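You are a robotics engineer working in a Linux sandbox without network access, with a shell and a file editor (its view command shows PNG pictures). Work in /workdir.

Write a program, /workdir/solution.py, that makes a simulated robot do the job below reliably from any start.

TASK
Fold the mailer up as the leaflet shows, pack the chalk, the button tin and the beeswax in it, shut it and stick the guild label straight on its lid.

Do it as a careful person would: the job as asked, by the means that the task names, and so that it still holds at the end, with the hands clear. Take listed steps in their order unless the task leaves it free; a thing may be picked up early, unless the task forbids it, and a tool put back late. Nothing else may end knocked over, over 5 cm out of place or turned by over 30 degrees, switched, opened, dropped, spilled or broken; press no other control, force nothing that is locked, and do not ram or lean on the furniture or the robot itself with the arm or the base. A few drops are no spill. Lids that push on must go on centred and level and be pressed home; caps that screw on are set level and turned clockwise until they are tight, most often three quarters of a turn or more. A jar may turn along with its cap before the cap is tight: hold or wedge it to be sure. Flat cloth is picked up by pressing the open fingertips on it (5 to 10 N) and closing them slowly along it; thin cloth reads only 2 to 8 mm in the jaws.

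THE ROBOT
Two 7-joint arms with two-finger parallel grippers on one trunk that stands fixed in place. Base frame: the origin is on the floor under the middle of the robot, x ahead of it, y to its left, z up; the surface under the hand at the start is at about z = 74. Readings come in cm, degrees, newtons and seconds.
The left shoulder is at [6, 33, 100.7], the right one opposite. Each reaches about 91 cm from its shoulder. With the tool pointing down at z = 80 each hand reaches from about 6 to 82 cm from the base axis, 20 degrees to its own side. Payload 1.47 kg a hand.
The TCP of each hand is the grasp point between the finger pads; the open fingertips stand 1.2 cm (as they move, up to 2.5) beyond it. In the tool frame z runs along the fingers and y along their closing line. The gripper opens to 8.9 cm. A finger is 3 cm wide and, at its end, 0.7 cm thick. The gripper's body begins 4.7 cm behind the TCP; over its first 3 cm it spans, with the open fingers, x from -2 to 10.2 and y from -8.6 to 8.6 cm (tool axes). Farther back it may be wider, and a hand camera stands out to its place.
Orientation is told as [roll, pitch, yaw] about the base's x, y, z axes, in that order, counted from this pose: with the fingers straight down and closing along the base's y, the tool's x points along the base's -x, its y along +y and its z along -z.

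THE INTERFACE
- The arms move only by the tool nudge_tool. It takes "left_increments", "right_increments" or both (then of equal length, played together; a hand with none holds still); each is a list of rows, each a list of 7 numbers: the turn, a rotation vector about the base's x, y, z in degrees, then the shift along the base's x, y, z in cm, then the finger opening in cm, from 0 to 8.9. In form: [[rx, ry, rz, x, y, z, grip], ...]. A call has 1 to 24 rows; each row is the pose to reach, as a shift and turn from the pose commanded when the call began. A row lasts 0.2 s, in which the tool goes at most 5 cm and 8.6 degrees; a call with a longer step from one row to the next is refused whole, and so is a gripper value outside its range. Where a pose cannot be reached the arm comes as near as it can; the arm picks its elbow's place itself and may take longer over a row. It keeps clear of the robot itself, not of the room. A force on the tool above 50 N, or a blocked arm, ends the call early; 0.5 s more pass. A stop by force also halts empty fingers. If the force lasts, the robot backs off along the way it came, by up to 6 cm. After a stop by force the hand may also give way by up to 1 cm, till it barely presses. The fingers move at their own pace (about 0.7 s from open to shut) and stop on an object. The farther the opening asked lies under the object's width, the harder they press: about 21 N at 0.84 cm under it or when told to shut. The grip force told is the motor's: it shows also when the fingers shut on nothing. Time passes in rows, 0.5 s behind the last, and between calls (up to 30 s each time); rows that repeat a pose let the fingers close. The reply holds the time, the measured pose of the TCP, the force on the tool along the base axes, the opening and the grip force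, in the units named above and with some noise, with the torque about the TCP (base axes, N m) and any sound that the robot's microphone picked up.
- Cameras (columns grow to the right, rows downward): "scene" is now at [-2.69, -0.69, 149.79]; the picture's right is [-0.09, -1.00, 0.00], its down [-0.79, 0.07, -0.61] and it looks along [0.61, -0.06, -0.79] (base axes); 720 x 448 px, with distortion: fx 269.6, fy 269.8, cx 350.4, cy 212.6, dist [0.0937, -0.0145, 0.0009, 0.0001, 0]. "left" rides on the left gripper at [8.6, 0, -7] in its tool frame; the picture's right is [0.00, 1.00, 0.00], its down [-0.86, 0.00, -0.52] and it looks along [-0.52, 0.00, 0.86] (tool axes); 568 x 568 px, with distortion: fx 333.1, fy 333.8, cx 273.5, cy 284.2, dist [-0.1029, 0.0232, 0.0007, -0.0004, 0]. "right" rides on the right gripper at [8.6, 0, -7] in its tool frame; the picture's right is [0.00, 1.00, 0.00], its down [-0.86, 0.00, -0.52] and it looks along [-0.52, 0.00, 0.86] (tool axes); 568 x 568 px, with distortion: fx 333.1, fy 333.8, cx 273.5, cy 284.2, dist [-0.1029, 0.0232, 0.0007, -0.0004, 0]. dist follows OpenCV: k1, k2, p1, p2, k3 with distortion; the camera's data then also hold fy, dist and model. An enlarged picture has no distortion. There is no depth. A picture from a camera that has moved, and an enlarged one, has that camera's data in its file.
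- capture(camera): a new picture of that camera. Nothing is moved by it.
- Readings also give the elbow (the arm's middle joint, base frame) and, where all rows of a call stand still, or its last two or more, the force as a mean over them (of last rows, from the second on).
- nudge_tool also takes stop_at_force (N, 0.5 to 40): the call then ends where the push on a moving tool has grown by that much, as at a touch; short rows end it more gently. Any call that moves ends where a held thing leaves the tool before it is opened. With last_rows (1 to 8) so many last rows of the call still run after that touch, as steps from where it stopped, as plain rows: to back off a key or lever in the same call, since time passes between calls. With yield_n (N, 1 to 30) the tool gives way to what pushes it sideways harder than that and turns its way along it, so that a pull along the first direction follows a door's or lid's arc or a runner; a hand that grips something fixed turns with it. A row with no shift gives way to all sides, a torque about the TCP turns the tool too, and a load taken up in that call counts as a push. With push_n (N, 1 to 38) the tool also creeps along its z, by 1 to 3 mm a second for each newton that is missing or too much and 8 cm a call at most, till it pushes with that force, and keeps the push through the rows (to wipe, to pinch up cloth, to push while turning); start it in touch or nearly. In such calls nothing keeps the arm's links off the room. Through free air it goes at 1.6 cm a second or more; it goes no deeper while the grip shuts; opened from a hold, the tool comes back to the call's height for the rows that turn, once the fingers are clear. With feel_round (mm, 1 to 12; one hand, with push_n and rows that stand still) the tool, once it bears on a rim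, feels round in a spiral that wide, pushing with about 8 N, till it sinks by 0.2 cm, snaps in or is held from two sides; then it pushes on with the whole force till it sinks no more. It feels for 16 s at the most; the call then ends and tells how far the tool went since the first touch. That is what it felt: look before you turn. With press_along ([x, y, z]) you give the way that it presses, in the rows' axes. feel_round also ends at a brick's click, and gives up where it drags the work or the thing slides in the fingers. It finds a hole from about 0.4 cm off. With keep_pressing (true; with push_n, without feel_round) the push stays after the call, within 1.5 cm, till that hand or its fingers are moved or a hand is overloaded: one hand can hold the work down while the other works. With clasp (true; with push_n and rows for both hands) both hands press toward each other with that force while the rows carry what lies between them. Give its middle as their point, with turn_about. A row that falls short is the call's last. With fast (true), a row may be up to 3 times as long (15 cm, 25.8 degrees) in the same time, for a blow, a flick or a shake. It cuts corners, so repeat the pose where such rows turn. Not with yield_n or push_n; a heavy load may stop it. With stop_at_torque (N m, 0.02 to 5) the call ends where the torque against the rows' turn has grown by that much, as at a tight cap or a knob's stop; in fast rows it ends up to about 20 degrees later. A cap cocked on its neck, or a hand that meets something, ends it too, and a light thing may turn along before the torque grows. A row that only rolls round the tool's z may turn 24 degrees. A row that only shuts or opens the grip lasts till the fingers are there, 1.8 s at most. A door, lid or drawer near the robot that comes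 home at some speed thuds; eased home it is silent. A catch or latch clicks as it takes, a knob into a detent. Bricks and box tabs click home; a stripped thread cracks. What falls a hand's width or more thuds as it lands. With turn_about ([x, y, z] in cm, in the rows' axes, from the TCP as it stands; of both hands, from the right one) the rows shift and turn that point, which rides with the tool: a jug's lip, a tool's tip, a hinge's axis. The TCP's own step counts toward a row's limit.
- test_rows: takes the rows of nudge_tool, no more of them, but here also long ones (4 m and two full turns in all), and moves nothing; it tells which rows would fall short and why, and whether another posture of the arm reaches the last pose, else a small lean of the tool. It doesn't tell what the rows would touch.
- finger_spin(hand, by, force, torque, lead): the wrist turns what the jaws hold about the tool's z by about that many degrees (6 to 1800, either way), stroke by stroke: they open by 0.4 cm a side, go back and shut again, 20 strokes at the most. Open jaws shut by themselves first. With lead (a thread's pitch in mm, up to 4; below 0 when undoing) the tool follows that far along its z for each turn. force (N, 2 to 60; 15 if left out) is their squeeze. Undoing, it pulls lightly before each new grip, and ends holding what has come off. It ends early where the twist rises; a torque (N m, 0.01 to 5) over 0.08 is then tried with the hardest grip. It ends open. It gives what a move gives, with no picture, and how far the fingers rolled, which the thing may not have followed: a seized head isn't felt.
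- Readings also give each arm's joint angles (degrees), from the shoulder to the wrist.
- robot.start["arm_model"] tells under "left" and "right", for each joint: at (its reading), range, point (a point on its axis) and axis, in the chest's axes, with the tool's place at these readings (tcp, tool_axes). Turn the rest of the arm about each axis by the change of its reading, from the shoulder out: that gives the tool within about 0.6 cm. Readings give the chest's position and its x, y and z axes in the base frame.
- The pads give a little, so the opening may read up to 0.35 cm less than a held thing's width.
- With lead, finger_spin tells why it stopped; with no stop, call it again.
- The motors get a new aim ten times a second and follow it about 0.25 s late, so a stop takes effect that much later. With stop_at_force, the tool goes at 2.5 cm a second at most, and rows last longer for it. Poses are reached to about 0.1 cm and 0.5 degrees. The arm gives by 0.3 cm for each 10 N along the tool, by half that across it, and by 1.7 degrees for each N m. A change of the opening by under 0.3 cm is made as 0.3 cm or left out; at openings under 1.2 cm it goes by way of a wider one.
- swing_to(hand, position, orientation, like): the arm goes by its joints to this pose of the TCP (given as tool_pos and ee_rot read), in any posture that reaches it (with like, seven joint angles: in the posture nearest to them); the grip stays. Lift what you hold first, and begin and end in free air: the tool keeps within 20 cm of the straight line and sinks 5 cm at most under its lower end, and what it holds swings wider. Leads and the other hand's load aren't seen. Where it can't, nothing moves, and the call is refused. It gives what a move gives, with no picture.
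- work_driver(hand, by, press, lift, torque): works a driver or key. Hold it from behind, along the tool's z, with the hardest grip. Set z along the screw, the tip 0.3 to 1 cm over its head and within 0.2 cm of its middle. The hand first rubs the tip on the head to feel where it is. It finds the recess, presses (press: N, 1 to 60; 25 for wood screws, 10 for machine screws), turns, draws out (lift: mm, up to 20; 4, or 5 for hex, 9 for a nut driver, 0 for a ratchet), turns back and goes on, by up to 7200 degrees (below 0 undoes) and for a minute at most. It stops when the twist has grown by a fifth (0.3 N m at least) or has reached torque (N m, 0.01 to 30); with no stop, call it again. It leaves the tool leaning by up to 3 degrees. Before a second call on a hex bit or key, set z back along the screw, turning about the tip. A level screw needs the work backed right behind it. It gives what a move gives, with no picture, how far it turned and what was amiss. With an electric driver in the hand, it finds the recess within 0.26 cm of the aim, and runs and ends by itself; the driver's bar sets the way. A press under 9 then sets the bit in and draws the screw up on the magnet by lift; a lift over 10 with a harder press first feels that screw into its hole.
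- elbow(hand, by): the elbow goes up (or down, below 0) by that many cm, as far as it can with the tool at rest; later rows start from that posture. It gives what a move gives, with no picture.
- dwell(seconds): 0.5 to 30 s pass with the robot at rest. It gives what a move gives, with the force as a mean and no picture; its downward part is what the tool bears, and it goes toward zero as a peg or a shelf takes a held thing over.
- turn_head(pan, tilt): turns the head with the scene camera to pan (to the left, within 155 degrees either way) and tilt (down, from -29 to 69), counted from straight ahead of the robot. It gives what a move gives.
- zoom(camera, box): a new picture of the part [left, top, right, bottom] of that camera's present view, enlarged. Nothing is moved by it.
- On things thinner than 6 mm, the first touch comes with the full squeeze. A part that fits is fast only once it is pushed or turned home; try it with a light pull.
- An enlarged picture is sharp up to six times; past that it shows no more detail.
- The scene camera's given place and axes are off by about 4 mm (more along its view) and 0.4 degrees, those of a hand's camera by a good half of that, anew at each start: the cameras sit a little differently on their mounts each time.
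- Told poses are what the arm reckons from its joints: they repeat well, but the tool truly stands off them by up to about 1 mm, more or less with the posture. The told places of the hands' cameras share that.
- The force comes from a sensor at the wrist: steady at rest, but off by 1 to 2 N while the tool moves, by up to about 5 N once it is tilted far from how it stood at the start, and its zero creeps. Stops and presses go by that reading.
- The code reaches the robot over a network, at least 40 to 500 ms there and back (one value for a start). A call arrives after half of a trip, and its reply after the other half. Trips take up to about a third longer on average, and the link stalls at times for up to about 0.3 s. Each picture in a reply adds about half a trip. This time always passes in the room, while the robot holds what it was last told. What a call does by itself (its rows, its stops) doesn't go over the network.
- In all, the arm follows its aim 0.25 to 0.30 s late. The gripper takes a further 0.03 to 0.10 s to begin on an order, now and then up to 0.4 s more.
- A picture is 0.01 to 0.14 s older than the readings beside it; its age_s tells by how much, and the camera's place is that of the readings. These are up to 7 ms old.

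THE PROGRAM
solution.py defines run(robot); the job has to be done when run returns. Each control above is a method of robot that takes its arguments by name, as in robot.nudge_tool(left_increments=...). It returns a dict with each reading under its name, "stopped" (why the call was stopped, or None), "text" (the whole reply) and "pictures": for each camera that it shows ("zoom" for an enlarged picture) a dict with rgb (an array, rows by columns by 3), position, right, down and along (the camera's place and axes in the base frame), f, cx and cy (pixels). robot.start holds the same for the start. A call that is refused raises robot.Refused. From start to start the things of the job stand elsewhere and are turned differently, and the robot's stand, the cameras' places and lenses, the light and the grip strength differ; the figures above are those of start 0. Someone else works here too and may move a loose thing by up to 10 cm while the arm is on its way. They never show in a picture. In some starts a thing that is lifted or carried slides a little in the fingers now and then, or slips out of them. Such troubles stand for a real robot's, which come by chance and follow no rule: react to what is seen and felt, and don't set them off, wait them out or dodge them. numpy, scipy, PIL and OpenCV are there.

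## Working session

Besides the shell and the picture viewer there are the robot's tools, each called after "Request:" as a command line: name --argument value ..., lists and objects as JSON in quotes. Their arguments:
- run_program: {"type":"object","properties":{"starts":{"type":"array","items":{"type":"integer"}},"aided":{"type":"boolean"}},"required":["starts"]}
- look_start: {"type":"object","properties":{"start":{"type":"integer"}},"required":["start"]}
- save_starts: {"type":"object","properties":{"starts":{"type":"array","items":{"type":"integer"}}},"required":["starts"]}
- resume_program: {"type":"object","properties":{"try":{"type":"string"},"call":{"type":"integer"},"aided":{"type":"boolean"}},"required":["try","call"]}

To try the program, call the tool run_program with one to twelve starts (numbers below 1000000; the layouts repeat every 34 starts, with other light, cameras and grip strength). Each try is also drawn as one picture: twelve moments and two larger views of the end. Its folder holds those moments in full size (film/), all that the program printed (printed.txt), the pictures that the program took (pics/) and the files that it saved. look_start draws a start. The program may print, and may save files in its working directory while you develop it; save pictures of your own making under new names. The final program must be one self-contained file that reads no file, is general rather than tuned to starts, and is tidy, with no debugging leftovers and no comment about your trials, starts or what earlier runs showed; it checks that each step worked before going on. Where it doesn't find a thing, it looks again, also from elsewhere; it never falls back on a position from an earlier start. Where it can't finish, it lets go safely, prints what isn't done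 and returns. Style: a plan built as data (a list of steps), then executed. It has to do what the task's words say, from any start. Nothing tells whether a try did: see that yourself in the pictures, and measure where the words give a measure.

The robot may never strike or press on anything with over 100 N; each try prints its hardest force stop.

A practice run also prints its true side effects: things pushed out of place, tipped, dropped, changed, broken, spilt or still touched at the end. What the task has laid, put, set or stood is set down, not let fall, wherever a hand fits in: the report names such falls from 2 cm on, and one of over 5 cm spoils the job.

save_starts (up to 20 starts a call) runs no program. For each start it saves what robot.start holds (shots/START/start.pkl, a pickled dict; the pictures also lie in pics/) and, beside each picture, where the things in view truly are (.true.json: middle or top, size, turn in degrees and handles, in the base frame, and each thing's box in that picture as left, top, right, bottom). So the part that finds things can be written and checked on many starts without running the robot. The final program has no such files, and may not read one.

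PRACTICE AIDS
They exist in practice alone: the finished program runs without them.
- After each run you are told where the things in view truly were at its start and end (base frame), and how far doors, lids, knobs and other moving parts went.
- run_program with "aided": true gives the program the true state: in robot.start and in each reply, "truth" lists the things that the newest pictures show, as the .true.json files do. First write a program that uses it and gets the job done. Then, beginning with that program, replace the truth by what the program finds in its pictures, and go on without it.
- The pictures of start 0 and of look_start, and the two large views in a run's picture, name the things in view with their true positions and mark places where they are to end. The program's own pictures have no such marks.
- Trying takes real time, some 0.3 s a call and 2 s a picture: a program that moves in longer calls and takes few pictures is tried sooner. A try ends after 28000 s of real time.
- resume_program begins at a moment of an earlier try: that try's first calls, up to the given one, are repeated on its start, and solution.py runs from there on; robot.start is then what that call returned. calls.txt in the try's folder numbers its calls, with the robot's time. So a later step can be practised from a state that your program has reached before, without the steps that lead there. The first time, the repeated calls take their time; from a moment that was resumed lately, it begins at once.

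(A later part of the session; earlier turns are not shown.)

```bash
cd /workdir; wc -l src/*.py dev/*.py; cat src/e_fold.py
```

```text
   117 src/a_base.py
   305 src/b_arm.py
   257 src/c_pic.py
   408 src/d_table.py
   420 src/e_fold.py
   134 src/f_label.py
    58 src/g_plan.py
    20 dev/e1.py
    10 dev/e10.py
    15 dev/e11.py
     7 dev/e12.py
     9 dev/e13.py
     4 dev/e14.py
     4 dev/e15.py
    10 dev/e16.py
     8 dev/e17.py
     9 dev/e18.py
    16 dev/e19.py
    34 dev/e2.py
    16 dev/e20.py
    21 dev/e21.py
    20 dev/e22.py
    18 dev/e23.py
    12 dev/e3.py
    32 dev/e4.py
    17 dev/e5.py
    13 dev/e6.py
    15 dev/e7.py
    14 dev/e8.py
    16 dev/e9.py
    58 dev/geo.py
     7 dev/layouts.py
   288 dev/lib.py
   128 dev/steps.py
    26 dev/util.py
    16 dev/v.py
    73 dev/wrap.py
  2635 total
# ---------------------------------------------------------------- folding
# A crease springs back by almost half of its bend, so each one is bent well past square.

def ready(job, left=None, right=None):
    """Bring the hands to stances in free air, with their elbows up."""
    for hand, stance in ((job.left, left), (job.right, right)):
        if stance:
            hand.travel(hand.pose_of(stance))


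def pinch(hand, stance, least=0.15):
    """Shut the jaws on card, at a stance."""
    hand.go(stance)
    if not least < hand.width < 1.6:
        raise Failed(f'the {hand.name} hand has not got hold of the mailer')


def fold_front_wall(job):
    """A closed finger cams the overhanging front wall up, while the other hand holds the base down."""
    left, right = job.left, job.right

    def finger(v, z, lean):
        c, s = cs(lean)
        return 4, v - 0.65 * c, z - 0.65 * s, 0, -lean, 90, 0

    def wall(angle, radius):
        c, s = cs(angle)
        return vec(-5.15 - radius * c - 0.14 * s, 0.14 + radius * s - 0.14 * c)

    def past_edge(angle, depth, lean, bite):
        c, s = cs(lean)
        return finger(*wall(angle, 6.1 - bite) + (depth * s - 0.62 * c, -depth * c - 0.62 * s), lean)

    def on_face(angle, radius, lean):
        return finger(*wall(angle, radius), lean)

    ready(job, right=(12, -13, 13, 0, -7, 90, 0), left=(9, 2, 13, 0, 35, 0, 4))
    job.rig.go({right: [(12, -13, 10), (8, -13, 8)], left: [(7, 2, 8), (-3, 1.4, 1)]})
    left.press(26)
    right.go((4, -14.5, 4, 0, -28), past_edge(0, 3.2, 28, -1.2))
    right.go(*[past_edge(angle, depth, 28, bite) for angle, depth, bite in (
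        (0, 3.2, 0), (0, 3.1, 0.3), (4, 2.9, 0.3), (10, 2.7, 0.3), (20, 2.4, 0.3), (30, 2.1, 0.2))], step=0.6)
    right.go(*[past_edge(angle, 1.8, lean, 0) for angle, lean in ((40, 27), (50, 26), (60, 25))],
            *[on_face(angle, 4.5, 25) for angle in range(70, 111, 10)],
            on_face(120, 4.5, 30), on_face(130, 4.5, 35), on_face(156, 4.5, 35), step=1)
    job.rig.dwell(3)
    right.go(on_face(120, 4.7, 30), on_face(100, 4.7, 25), on_face(80, 4.7, 25),
            (4, -9, 5), (4, -10, 14, 0, 0), (22, -8, 14))
    left.shift((0, 0, 2.5))
    left.go((4, 2, 12, 10, 10, 30), (18, -2, 14, 20, 0, 60))
    job.creases.update({'front': 80, 'left front ear': -9, 'right front ear': -9})
    job.look()


def start_back_crease(job):
    """Hold the back wall down and lift the base by the front wall; pressed flat again, it raises the lid."""
    left, right = job.left, job.right

    def on_front(opening=0.0, radius=3.2, raised=0.0):
        c, s = cs(80)
        v, z = -10.3 - radius * c, radius * s
        c, s = cs(raised)
        return 4 + (radius - 3.2) * 0.6, 5.15 + v * c + z * s, 0.14 - v * s + z * c, 36, raised - 10, 90, opening

    ready(job, left=(14, 8.2, 13, 35, 0, 90, 0), right=(10, -4, 13, 30, -10, 90, 4.5))
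    right.go(on_front(4.5, 9.5), on_front(4.5), step=3)
    pinch(right, on_front())
    left.go((5, 8.2, 1.6, 40))
    left.press(10)
    right.go(*[on_front(raised=angle) for angle in range(5, 51, 5)])
    job.rig.dwell(1.5)
    right.go(*[on_front(raised=angle) for angle in range(45, 24, -5)])
    left.shift((0, 0, 1.5))
    left.go((19, 8.2, 12))
    right.go(*[on_front(raised=angle) for angle in range(20, -1, -5)])
    right.go(on_front(4.5))
    right.go(on_front(4.5, 10), (16, -3, 13))
    ready(job, right=(14.8, -1.5, 13, 45, 0, 90, 4))
    right.go((14.8, -1.5, 1.8))
    right.press(22)
    job.creases['back'] = 17
    job.look('back')
    if job.creases['back'] < 9:
        raise Failed('the lid has not risen from the table')


def fold_back_wall(job):
    """Sweep the lid up with open jaws, then bend the back wall over with a closed finger."""
    left, right = job.left, job.right

    def astride(v, z, a=2.0):
        return a, v - OPEN / 2, z, 0, 0, 90, OPEN

    def lid_end(angle):
        return vec(5.15, -2.8) + 21.55 * vec(*cs(angle))

    def behind(angle, radius, lean):
        (c, s), (lean_c, lean_s) = cs(angle), cs(lean)
        return (2, 5.15 + radius * c + 0.14 * s + 0.65 * lean_c, 0.14 + radius * s - 0.14 * c - 0.65 * lean_s,
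                0, lean, 90, 0)

    ready(job, left=(12, 20, 16, 0, 0, 90, OPEN))
    left.go(astride(26.6, 13, 5), astride(26.6, 8, 4), astride(26.6, 3.6, 4))
    left.go(*[astride(*lid_end(angle), a=4 if angle < 40 else 2) for angle in range(18, 110, 10)], step=3)
    left.go(*[astride(*lid_end(angle)) for angle in (95, 80, 65, 52)], astride(21.8, 15, 5), astride(21.8, 19.5, 5),
            (5, 22.3, 18.5, 0, -3, 90, 0), (5, 22.3, 18.5), (5, 22.5, 12.5, 0, 0))
    left.go(*[(2, *lid_end(angle) + (1.27, 0)) for angle in (48, 55, 65, 75, 85)], behind(95, 18.7, 0),
            behind(105, 18.7, 5), behind(115, 18.5, 10), behind(120, 16, 15), behind(122, 4.8, 20), step=3)
    left.go(*[behind(angle, 4.6, 20) for angle in (132, 142, 160)], step=1)
    job.rig.dwell(3)
    left.go(behind(140, 4.7, 20), behind(125, 4.8, 20), behind(121, 16, 15), behind(115, 18.5, 10),
            behind(100, 18.7, 0), behind(80, 18.7, 0), (2, 11, 25), (18, 11, 25))
    right.shift((0, 0, 2.5))
    right.go((22, 0, 14, 30))
    job.creases.update({'back': 78, 'left back ear': -6, 'right back ear': -6})
    job.look('back')
    if job.creases['back'] < 62:
        raise Failed('the back wall does not stand')


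def on_lid(angle, opening=0.0, radius=18.6, raised=0.0):
    """The jaws astride the end of the lid, with the back wall folded by an angle."""
    c, s = cs(angle)
    return 4.5 + (radius - 18.6) * 0.6, 5.15 + radius * c, 0.14 + radius * s + raised, 40, 90 - angle, 90, opening


def on_side_wall(opening=0.0, tilt=0.0, raised=0.0):
    """The jaws astride a locked side wall, with the mailer tilted about that wall's foot."""
    c, s = cs(tilt)
    return 9.46 - 0.47 * c + 3.3 * s, -0.5, 0.47 * s + 3.3 * c + raised, tilt, -20, 0, opening


def touching(point, normal, lean_a, lean_v, spin):
    """The stance in which a closed finger touches, at a point, a face with a given normal."""
    corners = np.array([(x, y, -start) for half, _, outer, start in FINGER_PARTS
                        for x in (-half, 0, half) for y in (-outer, outer)])
    corners = corners @ (rx(-lean_v) @ ry(lean_a) @ down(90 - spin)).T
    normal = unit(normal)
    depth = corners @ normal
    contact = np.average(corners, 0, np.exp((depth.min() - depth) / 0.15))
    contact -= normal * (contact @ normal - depth.min())
    return (*(vec(*point) - contact), lean_a, lean_v, spin, 0)


def bend_ear(job, hand, stance_at):
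    """Push an ear in and far over; stance_at gives the finger's stance for each of its angles."""
    hand.go(*map(stance_at, range(0, 151, 15)))
    job.rig.dwell(3)
    hand.go(*map(stance_at, (135, 115, 95, 75)))


def fold_right_ears(job):
    """The left hand holds the lid from here until the right wall is rolled in."""
    left, right = job.left, job.right
    angle = job.creases['back']
    ready(job, left=on_lid(angle, 7, 28), right=(22, 0, 14, 30, 0, 90, 0))
    left.go(on_lid(angle, 7, 24), on_lid(angle, 7), step=3)
    pinch(left, on_lid(angle))
    left.go(on_lid(77, raised=-0.1))
    job.creases['back'] = 77
    job.look('back')
    for end, z in ((-1, 2.1), (1, 1.85)):
        def stance_at(ear):
            c, s = cs(ear)
            v = 5.15 + z * cs(80)[0] - 3.3 * s + 0.14 * c + 0.65 * np.clip((90 - ear) / 15, -1, 1)
            lean = (42, 0) if end < 0 else (np.interp(ear, (45, 110), (48, 46)), np.interp(ear, (30, 100), (0, -17)))
            return 10.1 + 3.3 * c + 0.14 * s, end * v, z, *lean, 90, 0

        right.go((17, 2 * end, 7, *stance_at(0)[3:]), (18, 9 * end, 6), (stance_at(0)[0], 9 * end, z))
        bend_ear(job, right, stance_at)
        right.go((15, 2.5 * end, 3), (17, 2 * end, 7))
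    right.go((24, 0, 10, 45, 0))
    job.creases.update({'right front ear': 85, 'right back ear': 85})
    job.look('back')


def raise_outer_wall(hand):
    """From under the side flap, lift it until it stands."""
    def under(angle):
        lean, late = np.interp(angle, (15, 60), (45, 0)), np.interp(angle, (55, 88), (0, 1))
        (c, s), (lean_c, lean_s), half = cs(angle), cs(lean), np.interp(lean, (0, 8), (1.27, 1.6))
        return (9.3 + 13 * c - 2.4 * lean_s + half * lean_c, np.interp(angle, (15, 55, 88), (-3, -1.6, 2.3)),
                max(0.14 + 13 * s - 2.4 * lean_c - half * lean_s, 1.4) + 0.65 * late, lean, -24 * late, 2 * lean, 0)

    hand.go(*map(under, (20, 25, 30, 37, 45, 52, 60, 70, 80, 88)), step=2)


def jaws(inner, outer, z, lean=24):
    """The jaws astride a side wall, with the pads at two values of a."""
    return (inner + outer) / 2, 2.3, z + 1.6 * cs(lean)[1], 0, -lean, 0, outer - inner


def roll_inner_wall(hand):
    """Roll the inner wall over the ears and draw it up against the outer wall."""
    def rolling(angle, opening):
        c, s = cs(angle)
        inner = 9.95 - 4.95 * s + 0.14 * c
        return jaws(inner, inner + opening, 6.3 + 4.95 * c + 0.14 * s)

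    hand.go(rolling(10, 0), rolling(30, 0), rolling(30, 2.8), rolling(30, 5.6), rolling(30, 5.6), step=1.5)
    hand.go(rolling(45, 5.6), rolling(60, 5.6), rolling(75, 5.6), jaws(4.6, 10.2, 6.6), jaws(4.5, 10.1, 5.6), step=1)
    hand.go(jaws(4.6, 9.8, 4.6), jaws(4.9, 9.6, 3.4), jaws(5.3, 9.5, 2.2), jaws(5.8, 9.5, 1.2), jaws(6.3, 9.5, 0.8),
            step=0.6)
    hand.go(jaws(7.2, 9.5, 0.8), jaws(7.9, 9.5, 0.9), *[jaws(8.62, 9.37, 0.9)] * 3, step=0.5)


def seat_tab(hand):
    """Press the wall's top down with the palm until the tab is in its slot."""
    unloaded = hand.force[2]
    for z in (1.0, 0.6, 0.3, 0, -0.3):
        hand.go(jaws(8.62, 9.37, z, 33), step=0.25)
        if hand.force[2] - unloaded > 18:
            break
    hand.go(jaws(8.62, 9.37, 1.7, 33), *[jaws(7.2, 10.7, 1.7, 33)] * 2)


def note_locked(job, side):
    job.creases.update({'front': 90, 'back': 90, 'lid': 0})
    job.creases.update({f'{side} {part}': 90 for part in ('front ear', 'back ear', 'outer', 'top', 'inner')})
    job.look('lid')


def lock_right_wall(job):
    left, right = job.left, job.right
    job.rig.go({left: [on_lid(80), on_lid(76, raised=6.5)], right: [(26, -3, 5, 45, 0, 90, 0), (25, -3, 1.4)]})
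    right.go((21.5, -3, 1.4))
    left.go(on_lid(80), on_lid(86), on_lid(91, raised=-0.15), step=2)
    raise_outer_wall(right)
    roll_inner_wall(right)
    left.go(on_lid(91))
    left.go(on_lid(91, 5))
    left.go(on_lid(91, 5, 25), (12, -2, 24, 15, 0, 45, 0), (5, -9, 12, 0, 0, 20, 0), (4.5, -9, 4.5))
    left.go((4.5, -7.7), (4.5, -6.8), step=0.4)
    seat_tab(right)
    job.rig.go({left: [(4.5, -9, 5), (12, -9, 14), (20, -6, 14)], right: [(9, -2, 9), (16, -4, 14)]})
    note_locked(job, 'right')


def fold_left_ears(job):
    """The right hand holds the right wall from here until the left one is locked."""
    left, right = job.left, job.right
    ready(job, left=(22, 0, 14, 30, 0, 90, 0), right=(11, -2, 13, 0, -20, 0, 3.5))
    right.go((9, -2, 12), on_side_wall(3.5))
    pinch(right, on_side_wall(), 0.6)
    right.go(on_side_wall(raised=-0.4))
    job.look('lid')
    for end in (-1, 1):
        def stance_at(ear, clear=0.0):
            c, s = cs(ear)
            point = (9 + 3.3 * c + (0.14 + clear) * s, end * (5.15 - 3.3 * s + (0.14 + clear) * c), 4.3)
            return touching(point, (s, end * c, 0), 70, -5, 100)

        outside = stance_at(0, 2)
        left.go((17, 2 * end, 7, *outside[3:]), (17, outside[1], outside[2] + 0.5), outside)
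        bend_ear(job, left, stance_at)
        left.go((15, 2.5 * end, 4))
    left.go((19, 1, 7, 45, 0, 90))
    job.creases.update({'left front ear': 85, 'left back ear': 85})
    job.look('lid')


def lock_left_wall(job):
    left, right = job.left, job.right
    job.rig.go({left: [(26, -3, 7, 45, 0, 90, 0), (25, -3, 4)], right: [on_side_wall(tilt=4), on_side_wall(tilt=9)]})
    left.go((25, -3, 1.4), (21.5, -3, 1.4))
    right.go(on_side_wall(tilt=4), on_side_wall(), on_side_wall(raised=-0.3), turn=3)
    raise_outer_wall(left)
    roll_inner_wall(left)
    seat_tab(left)
    right.go(on_side_wall(), on_side_wall(3.5), on_side_wall(3.5))
    job.rig.go({hand: [(9, -2, 9), (16, -4, 14), (24, -4, 18)] for hand in (left, right)})
    note_locked(job, 'left')


# ---------------------------------------------------------------- packing

# Where each item goes (u, v), and the tilt that keeps the gripper's knuckles off the side walls.
PACKING = {'button tin': (-4.7, 1.6, 15), 'beeswax': (4.9, 1.6, -15), 'chalk': (0, -0.4, 0)}


def pack(job, name):
    hand, box = job.left, job.box
    u, v, tilt = PACKING[name]

    def over(u, v, turn=0):
        return Place(box(u, v), box.yaw + turn)

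    taken = pick_up(job, name, packing_grasps(name))
    if taken is None:
        put_aside(job, name, covered([box.world(flat(FOLDING_FLOOR))]))
        taken = pick_up(job, name, packing_grasps(name))
    if taken is None:
        raise Failed(f'there is no hold on the {name} that fits into the mailer')
    grasp, place = taken
    height = CARD + grasp.width / 2 * abs(cs(tilt)[1])
    carry(hand, grasp, (place, 2.6, 0), (over(-25, -1, 15), 2.6, 0), (over(-22, -1, 15), 9, 0),
          (over(-12, -1), height + 10, tilt), (over(u, -0.5), height + 9, tilt), (over(u, v), height + 6, tilt))
    set_down(hand, grasp, over(u, v), height, tilt, gap=0.7)
    wide = hand.aim.opening
    hand.move(grasp.pose(over(u, v), wide, height + 6, tilt), grasp.pose(over(u, -1), wide, height + 10, tilt),
              grasp.pose(over(-25, -1, 15), wide, 13))
    del job.loose[name]


# ---------------------------------------------------------------- shutting

def on_rim(opening=0.0, raised=0.0, out=0.0):
    """The jaws astride the top of a side wall, near its front end."""
    return 8.99, -1.6 - 0.57 * out, 4.6 + 0.82 * out + raised, 0, -35, 0, opening


def hold_rim(hand):
    hand.travel(hand.pose_of(on_rim(3, 9)))
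    hand.go(on_rim(3, 6), on_rim(3))
    pinch(hand, on_rim(), 0.6)
    hand.go(on_rim(raised=-0.3))


def free_rim(hand):
    hand.go(on_rim(), on_rim(3), on_rim(3))
    hand.go(on_rim(3, out=7), (18, -5, 15, 10, -20))


def fold_tuck_flap(job):
    """Take the flap between almost shut jaws and turn it like a key."""
    hand = job.left

    def fork(angle, opening, out=0.0):
        (c, s), (lean_c, lean_s) = cs(angle), cs(55)
        radius = 2.4 + out * lean_c
        return 4.5 + out * lean_s, 5.15 - radius * s, 16.2 + radius * c, 55, -angle, 270, opening

    hold_rim(job.right)
    job.look('lid')
    ready(job, left=(22, 3, 26, 0, 0, 270, 5))
    hand.go(fork(0, 5, 8))
    hand.straighten()
    hand.go(fork(0, 5))
    hand.go(fork(0, 0.35), fork(0, 0.35))
    hand.go(*[fork(angle, 0.35) for angle in range(5, 111, 5)])
    job.rig.dwell(2)
    hand.go(*[fork(angle, 0.35) for angle in np.linspace(110, 58, 8)[1:]], fork(58, 3), fork(58, 3), fork(58, 3, 7))
    hand.go((24, 0, 24, 30, 0, 270, 0))
    job.creases['tuck'] = 58
    job.look('lid', 'tuck')
    if job.creases['tuck'] < 35:
        raise Failed('the tuck flap has not stayed bent')


def fold_wing(job, side):
    """Push a wing in, then shut the jaws on it and the lid to bend it right over."""
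    hand, holder = (job.left, job.right) if side == 'left' else (job.right, job.left)
    z, lean = 11.4, 65

    def pushing(angle, radius, clear=0.0):
        c, s = cs(angle)
        point = (8.2 + radius * c + (0.14 + clear) * s, 5.15 - radius * s + (0.14 + clear) * c, z)
        return (*touching(point, (s, c, 0), lean, 0, 90)[:2], z, lean, 0, 90, 0)

    def astride(a, front, rear):
        return a + 1.6 * cs(lean)[0], (front + rear) / 2, z, lean, 0, 90, rear - front

    if holder.aim.opening > 0:
        hold_rim(holder)
    if hand.aim.opening == 0 and hand.width > 0.6:
        free_rim(hand)
    hand.travel(hand.pose_of((19, 3, 16, lean, 0, 90, 0)))
    job.look('lid', 'tuck')
    hand.go((17, 5, z + 3), (17, 8, z + 2), pushing(0, 4.5, 1.5))
    hand.go(*[pushing(angle, radius) for angle, radius in ((0, 4.5), (15, 4.5), (30, 4.4), (45, 4.2), (60, 4))],
            step=1.2)
    hand.go(astride(10.3, 2.3, 5.8), astride(10.3, 2.3, 5.8), astride(8.3, 2, 5.8), astride(6.5, 2.3, 5.6),
            astride(5, 2.4, 5.4), step=1)
    hand.go(astride(5, 3.1, 5.3), astride(5, 3.8, 5.3), astride(5, 3.8, 5.3))
    job.rig.dwell(2)
    hand.go(astride(5, 2.4, 5.7), astride(5, 2.4, 5.7), astride(8, 2, 5.8), astride(14, 2, 5.8), step=1.5)
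    hand.go((20, 3, 16))
    job.creases[f'{side} wing'] = 89
    job.look('lid', 'tuck')


def shut_lid(job):
    """One open jaw leads the tuck flap in behind the front wall while the other brings the lid down."""
    hand = job.right

    def across_corner(lid, tuck, on_lid_at, on_tuck_at):
        c, s = cs(lid)
        along, normal = vec(-c, s), vec(s, c)
        corner = vec(5.15, 6.24) + 9.96 * along
        c, s = cs(tuck)
        first = corner - on_lid_at * along + 0.14 * normal
        second = corner + on_tuck_at * (along * c - normal * s) + 0.14 * (normal * c + along * s)
        return 3, *(first + second) / 2, 0, -heading(first - second), 90, norm(first - second)

    def leading(lid):
        return across_corner(lid, *[np.interp(lid, (27, 60, 90), values)
                                    for values in ((120, 116, 112), (3.3, 3.2, 1.7), (3, 3.8, 4.3))])

    def on_top(lid, from_end=3.0, raised=0.0):
        c, s = cs(lid)
        radius = 9.96 - from_end
        return 3, 2.65 - radius * c + 0.14 * s, 6.24 + radius * s + 0.14 * c + raised, 0, 0, 90, 5

    if job.left.aim.opening == 0:
        free_rim(job.left)
    ready(job, left=(22, -8, 16, 0, 0, 45, 3), right=(16, 3, 25, 20, 0, 90, 4.6))
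    job.look('lid', 'tuck')
    hand.go((3, 3.6, 23, 0, 0), (3, 3.9, 19.5, 0, 0, 90, 4))
    hand.go((3, 3.5, 16.3, 0, 0, 90, 4.4), *map(leading, (90, 82, 75, 67, 60, 52, 45, 38, 32, 26)), step=1)
    hand.go(on_top(25, 3.3), on_top(15), on_top(8), step=0.7)
    hand.go(on_top(3), on_top(0), on_top(0, raised=-0.3), step=0.3)
    job.rig.dwell(2)
    hand.go(on_top(0, raised=2), step=1)
    hand.go(on_top(0, raised=9), (22, 0, 18))
    job.creases.update({'lid': 90, 'tuck': 90})
    job.look('lid')
    if job.creases['lid'] < 84:
        raise Failed('the lid does not stay shut')
```

```bash
cd /workdir; cat src/a_base.py src/b_arm.py
```

```text
"""Fold a card mailer, pack three things in it, shut it and stick a label on its lid.

Lengths are in cm, angles in degrees, forces in N. Places on the mailer are given in its own
frame: u to its right, v toward its lid and z up from the table.
"""
import itertools
from collections import namedtuple

import cv2
import numpy as np
from scipy import ndimage
from scipy.spatial.transform import Rotation

TABLE = 74.0
CARD = 0.28
OPEN = 8.9


class Failed(Exception):
    """A step did not have its effect."""


class Slipped(Failed):
    """What a hand carried has left it."""


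# ---------------------------------------------------------------- geometry

def vec(*values):
    return np.array(values, float)


def norm(v):
    return float(np.linalg.norm(v))


def unit(v):
    return np.asarray(v, float) / norm(v)


def cs(angle):
    return np.cos(np.radians(angle)), np.sin(np.radians(angle))


def wrap(angle, period=360):
    return (angle + period / 2) % period - period / 2


def heading(v):
    return float(np.degrees(np.arctan2(v[1], v[0])))


def about(axis, angle):
    return Rotation.from_rotvec(unit(axis) * angle, degrees=True).as_matrix()


def rx(angle):
    return about((1, 0, 0), angle)


def ry(angle):
    return about((0, 1, 0), angle)


def rz(angle):
    return about((0, 0, 1), angle)


def rotvec(rotation):
    return Rotation.from_matrix(rotation).as_rotvec(degrees=True)


DOWN = np.diag([-1.0, 1.0, -1.0])


def down(yaw):
    """The tool's axes with the fingers straight down."""
    return rz(yaw) @ DOWN


class Place:
    """A level frame on the table: its middle and the heading of its u axis."""

    def __init__(self, middle, yaw):
        self.origin = vec(middle[0], middle[1], TABLE)
        self.yaw = float(yaw)
        self.axes = rz(yaw)

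    def __call__(self, u, v, z=0.0):
        return self.origin + self.axes @ vec(u, v, z)

    def world(self, points):
        return np.asarray(points, float) @ self.axes.T + self.origin

    def local(self, points):
        return (np.asarray(points, float) - self.origin) @ self.axes


Pose = namedtuple('Pose', 'position rotation opening')


def finger_reach(opening):
    """How far the fingertips stand beyond the TCP; the fingers swing on 5.5 cm links."""
    return np.sqrt(5.5 ** 2 - (opening / 2 - 0.9) ** 2) - 2.976


def tips_at(point, rotation, opening):
    """The pose that puts the middle between the fingertips at a point."""
    return Pose(np.asarray(point, float) - rotation[:, 2] * finger_reach(opening), rotation, opening)


def between(a, b, share):
    turn = Rotation.from_rotvec(rotvec(b.rotation @ a.rotation.T) * share, degrees=True)
    return Pose(a.position + (b.position - a.position) * share, turn.as_matrix() @ a.rotation,
                a.opening + (b.opening - a.opening) * share)


# ---------------------------------------------------------------- the arms

class Linkage:
    """The joints of one arm, to choose postures and to tell what it reaches."""

    def __init__(self, model, chest):
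        self.rest = vec(*model['at'])
        self.low, self.high = np.array(model['range'], float).T
        self.points = np.array(model['point']) + chest
        self.axes = np.array([unit(axis) for axis in model['axis']])
        self.tcp = vec(*model['tcp']) + chest
        self.tool = Rotation.from_matrix(np.array(model['tool_axes']).T).as_matrix()
        self.shoulder = self.points[0]

    def forward(self, joints):
        """The TCP, the tool's axes, and each joint's point and axis."""
        turns = Rotation.from_rotvec(self.axes * (joints - self.rest)[:, None], degrees=True)
        rotation, shift, points, axes = np.eye(3), np.zeros(3), [], []
        for point, axis, turn in zip(self.points, self.axes, turns.as_matrix()):
            points.append(rotation @ point + shift)
            axes.append(rotation @ axis)
            shift = shift + rotation @ (point - turn @ point)
            rotation = rotation @ turn
        return rotation @ self.tcp + shift, rotation @ self.tool, np.array(points), np.array(axes)

    def solve(self, pose, seed, free=(0, 1, 2, 3, 4, 5, 6)):
        """Joint angles for a pose, found from a seed; None if it is out of reach."""
        joints, free = vec(*seed), list(free)
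        for _ in range(70):
            tcp, tool, points, axes = self.forward(joints)
            error = np.r_[(pose.position - tcp) / 30, np.radians(rotvec(pose.rotation @ tool.T))]
            if norm(error) < 2e-3:
                return joints
            jacobian = np.vstack([np.cross(axes, tcp - points).T / 30, axes.T])[:, free]
            damping = (1e-3 + 0.05 * error @ error) * np.eye(6)
            step = np.degrees(jacobian.T @ np.linalg.solve(jacobian @ jacobian.T + damping, error))
            joints[free] += step * min(1, 20 / np.abs(step).max())
            joints[:6] = np.clip(joints[:6], self.low[:6], self.high[:6])
            joints[6] = wrap(joints[6])
        return None

    def margins(self, joints):
        return np.minimum(joints - self.low, self.high - joints)

    def upright(self, pose):
        """The posture for a pose with the elbow straight above the arm's line."""
        return self.solve(pose, (25, 0, 0, 110, 0, 70, -90), free=(0, 1, 3, 4, 5, 6))

    def postures(self, pose):
        """(cost, joints) for a pose: best far from the joints' ends and with a high elbow."""
        shoulders = ((0, 0, 0), (30, 10, 20), (-20, 10, 40), (30, 10, -30), (50, 20, 10),
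                     (10, 30, -70), (-10, 30, 70))
        wrists = ((0, 60), (0, -50), (100, 60), (-100, 60))
        found = []
        for shoulder, wrist in itertools.product(shoulders, wrists):
            joints = self.solve(pose, (*shoulder, 125, *wrist, 0))
            if joints is not None:
                cost = (np.maximum(0, 35 - self.margins(joints)).sum()
                        + 1.5 * max(0, 40 - abs(joints[5])) - 1.5 * self.forward(joints)[2][3, 2]
                        + 0.15 * abs(joints[4]) + 0.1 * abs(joints[2]))
                found.append((cost, joints))
        return sorted(found, key=lambda entry: entry[0])

    def route(self, start, goal):
        """Nine postures from one to the other, with the tool kept from sinking between them."""
        floor = min(self.forward(joints)[0][2] for joints in (start, goal)) - 1
        way = []
        for share in np.linspace(0, 1, 9):
            joints = start + (goal - start) * share
            for _ in range(20):
                tcp, _, points, axes = self.forward(joints)
                if tcp[2] >= floor:
                    break
                joints = joints + 3 * unit(np.cross(axes, tcp - points)[:, 2] * (0, 1, 0, 1, 0, 0, 0))
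            way.append(joints)
        return way

    def swings_true(self, start, goal):
        """Whether one swing between two postures keeps the tool near the straight line."""
        path = np.array([self.forward(start + (goal - start) * t)[0] for t in np.linspace(0, 1, 13)])
        line = path[-1] - path[0]
        along = np.clip((path - path[0]) @ line / max(line @ line, 1e-6), 0, 1)
        aside = np.linalg.norm(path - path[0] - along[:, None] * line, axis=1).max()
        return aside < 17 and path[:, 2].min() > min(path[0, 2], path[-1, 2]) - 4


class Hand:
    """One arm with its gripper.

    A stance is a pose by the mailer, the same for either hand: (a, v, z, lean_a, lean_v, spin,
    opening). The fingertips are at a, v, z, with a counted outward on the hand's own side; the
    gripper's body leans outward and toward the lid; at spin 0 its camera is on the robot's side,
    at 90 on the inner side. Values left out at the end stay as they are.
    """

    def __init__(self, rig, name):
        self.rig, self.name = rig, name
        self.side = -1 if name == 'left' else 1
        self.linkage = Linkage(rig.reply['arm_model'][name], vec(*rig.reply['chest position']))
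        self.aim = self.measured()._replace(opening=min(self.width, OPEN))
        self.laden = False
        self.camera_error = np.zeros(3)

    def reading(self, key):
        return np.array(self.rig.reply[f'{self.name}_{key}'], float)

    @property
    def width(self):
        return float(self.reading('width'))

    @property
    def force(self):
        return self.reading('ft_force')

    @property
    def joints(self):
        return self.reading('joint angles')

    def measured(self):
        turn = Rotation.from_euler('xyz', self.reading('ee_rot'), degrees=True).as_matrix()
        return Pose(self.reading('tool_pos'), turn @ DOWN, self.width)

    def tips(self):
        pose = self.measured()
        return pose.position + pose.rotation[:, 2] * finger_reach(self.aim.opening)

    def lag(self):
        """How far, and by what angle, the hand stands off its aim."""
        pose = self.measured()
        return norm(pose.position - self.aim.position), norm(rotvec(pose.rotation @ self.aim.rotation.T))

    def resync(self):
        self.aim = self.measured()._replace(opening=self.aim.opening)

    def pose_of(self, stance):
        a, v, z, lean_a, lean_v, spin, opening = stance
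        box = self.rig.box
        rotation = box.axes @ rx(-lean_v) @ ry(self.side * lean_a) @ down(90 - self.side * spin)
        return tips_at(box(self.side * a, v, z), rotation, opening)

    def stance(self):
        box, (position, rotation, opening) = self.rig.box, self.aim
        u, v, z = box.local(position + rotation[:, 2] * finger_reach(opening))
        x, y, w = Rotation.from_matrix(box.axes.T @ rotation @ DOWN).as_euler('XYZ', degrees=True)
        return vec(self.side * u, v, z, self.side * y, -x, (self.side * (90 - w) + 60) % 360 - 60, opening)

    def go(self, *stances, **options):
        return self.rig.go({self: stances}, **options)

    def move(self, *poses, **options):
        return self.rig.move({self: poses}, **options)

    def shift(self, offset, **options):
        return self.move(self.aim._replace(position=self.aim.position + offset), **options)

    def grip(self, opening):
        self.aim = self.aim._replace(opening=opening)
        return self.move(self.aim)

    def press(self, force):
        """Bear down, and keep doing so until this hand is moved."""
        self.move(*[self.aim] * 6, push_n=force, keep_pressing=True, press_along=[0, 0, -1])

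    def swing(self, pose, joints):
        orientation = Rotation.from_matrix(pose.rotation @ DOWN).as_euler('xyz', degrees=True)
        reply = self.rig.call('swing_to', hand=self.name, position=pose.position.tolist(),
                              orientation=orientation.tolist(), like=joints.tolist())
        self.aim = pose._replace(opening=self.aim.opening)
        if reply['stopped']:
            self.resync()
            raise (Slipped if 'held thing' in reply['stopped'] else Failed)(reply['stopped'])

    def travel(self, pose):
        """Go through free air to a pose, with the elbow up."""
        joints = self.linkage.upright(pose)
        if joints is None:
            raise Failed(f'the {self.name} arm does not reach its place')
        self.fly(pose, joints)
        if pose.opening != self.aim.opening:
            self.grip(pose.opening)

    def picture(self):
        data = self.rig.call('capture', camera=self.name)['pictures'][self.name]
        return Picture(data, self.measured().rotation @ self.camera_error)

    def straighten(self):
        """Bring the elbow back up if it has drifted; the tool must be in free air."""
        joints = self.linkage.upright(self.aim)
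        if joints is not None and np.abs(joints - self.joints)[:3].max() > 30:
            self.fly(self.aim, joints)

    def fly(self, pose, joints):
        """Go through free air to a pose in a given posture, in as few swings as will do."""
        way, reached = self.linkage.route(self.joints, joints), 0
        while reached < 8:
            for goal in range(8, reached, -1):
                if goal == reached + 1 or self.linkage.swings_true(way[reached], way[goal]):
                    stop = pose if goal == 8 else Pose(*self.linkage.forward(way[goal])[:2], 0)
                    try:
                        self.swing(stop, way[goal])
                        break
                    except self.rig.robot.Refused:
                        continue
            else:
                raise Failed(f'the {self.name} arm finds no way to its place')
            reached = goal


class Rig:
    """The robot: it plays moves of one or both hands and takes pictures."""

    def __init__(self, robot):
        self.robot, self.reply = robot, robot.start
        self.left, self.right = Hand(self, 'left'), Hand(self, 'right')
        self.box = None
        self.clicks = 0
        self.head = None
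        self.head_error = np.zeros(3)

    def call(self, control, **arguments):
        reply = getattr(self.robot, control)(**arguments)
        if 'left_tool_pos' in reply:
            self.reply = reply
        self.clicks += sum('heard' in line and 'click' in line for line in reply['text'].splitlines())
        return reply

    def dwell(self, seconds):
        self.call('dwell', seconds=seconds)

    def go(self, ways, step=4.0, turn=8.0, **options):
        """Take each hand through its stances; the hands' n-th stances are reached together."""
        now = {hand: hand.stance() for hand in ways}
        poses = {hand: [] for hand in ways}
        for index in range(max(map(len, ways.values()))):
            given = {hand: way[min(index, len(way) - 1)] for hand, way in ways.items()}
            goal = {hand: np.r_[stance, now[hand][len(stance):]] for hand, stance in given.items()}
            rows = max(self.rows(norm((goal[hand] - now[hand])[:3]) / step,
                                 norm((goal[hand] - now[hand])[3:6]) / turn) for hand in ways)
            for hand in ways:
                poses[hand] += map(hand.pose_of, np.linspace(now[hand], goal[hand], rows + 1)[1:])
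            now = goal
        return self.move(poses, step=4.9, turn=8.5, **options)

    def move(self, ways, step=4.0, turn=8.0, **options):
        """Take each hand through its poses in straight lines. True if a touch ended it."""
        now = {hand: hand.aim for hand in ways}
        poses = {hand: [] for hand in ways}
        for index in range(max(map(len, ways.values()))):
            goal = {hand: way[min(index, len(way) - 1)] for hand, way in ways.items()}
            rows = max(self.rows(norm(goal[hand].position - now[hand].position) / step,
                                 norm(rotvec(goal[hand].rotation @ now[hand].rotation.T)) / turn)
                       for hand in ways)
            for hand in ways:
                poses[hand] += [between(now[hand], goal[hand], (row + 1) / rows) for row in range(rows)]
            now = goal
        total = min(map(len, poses.values()))
        for first in range(0, total, 24):
            stopped = self.play({hand: poses[hand][first:first + 24] for hand in ways}, options)
            if not stopped:
                continue
            if 'changed by as much' in stopped:
                return True
            if 'held thing' not in stopped:
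                raise Failed(stopped)
            if any(hand.laden for hand in ways):
                raise Slipped(stopped)
            done = min(first + int(stopped.split('row ')[1].split()[0]), total - 1)
            return self.move({hand: poses[hand][done:] for hand in ways}, step, turn, **options)
        return False

    @staticmethod
    def rows(*needs):
        return max(1, int(np.ceil(max(needs) - 1e-3)))

    def play(self, poses, options):
        """One call of nudge_tool; gives the reason if it was stopped."""
        increments = {
            f'{hand.name}_increments': [
                [*rotvec(pose.rotation @ hand.aim.rotation.T).tolist(),
                 *(pose.position - hand.aim.position).tolist(), float(np.clip(pose.opening, 0, OPEN))]
                for pose in way] for hand, way in poses.items()}
        reply = self.call('nudge_tool', **increments, **options)
        short = False
        for hand, way in poses.items():
            hand.aim = way[-1]
            shift, angle = hand.lag()
            short |= 'out of reach' in reply['text'] and (shift > 1 or angle > 6)
            adrift = norm(hand.force) < 3 and (shift > 0.18 or angle > 0.8)
            if reply['stopped'] or short or adrift or 'push_n' in options:
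                hand.resync()
        return reply['stopped'] or ('a pose is out of reach' if short else None)

    def close_up(self, points, margin):
        """An enlarged picture from the head that holds some points, with a margin round them."""
        if self.head is None:
            self.call('turn_head', pan=0, tilt=52)
            self.head = Picture(self.call('capture', camera='scene')['pictures']['scene'])
        pixels = self.head.project([point + (x, y, 0) for point in np.reshape(points, (-1, 3))
                                    for x, y in oblong(2 * margin, 2 * margin)])
        size = np.array(self.head.rgb.shape[1::-1]) - 1
        box = np.r_[np.clip(pixels.min(0), 0, size - 20), np.clip(pixels.max(0), 20, size)]
        data = self.call('zoom', camera='scene', box=box.round().astype(int).tolist())['pictures']['zoom']
        return Picture(data, self.head_error)
```

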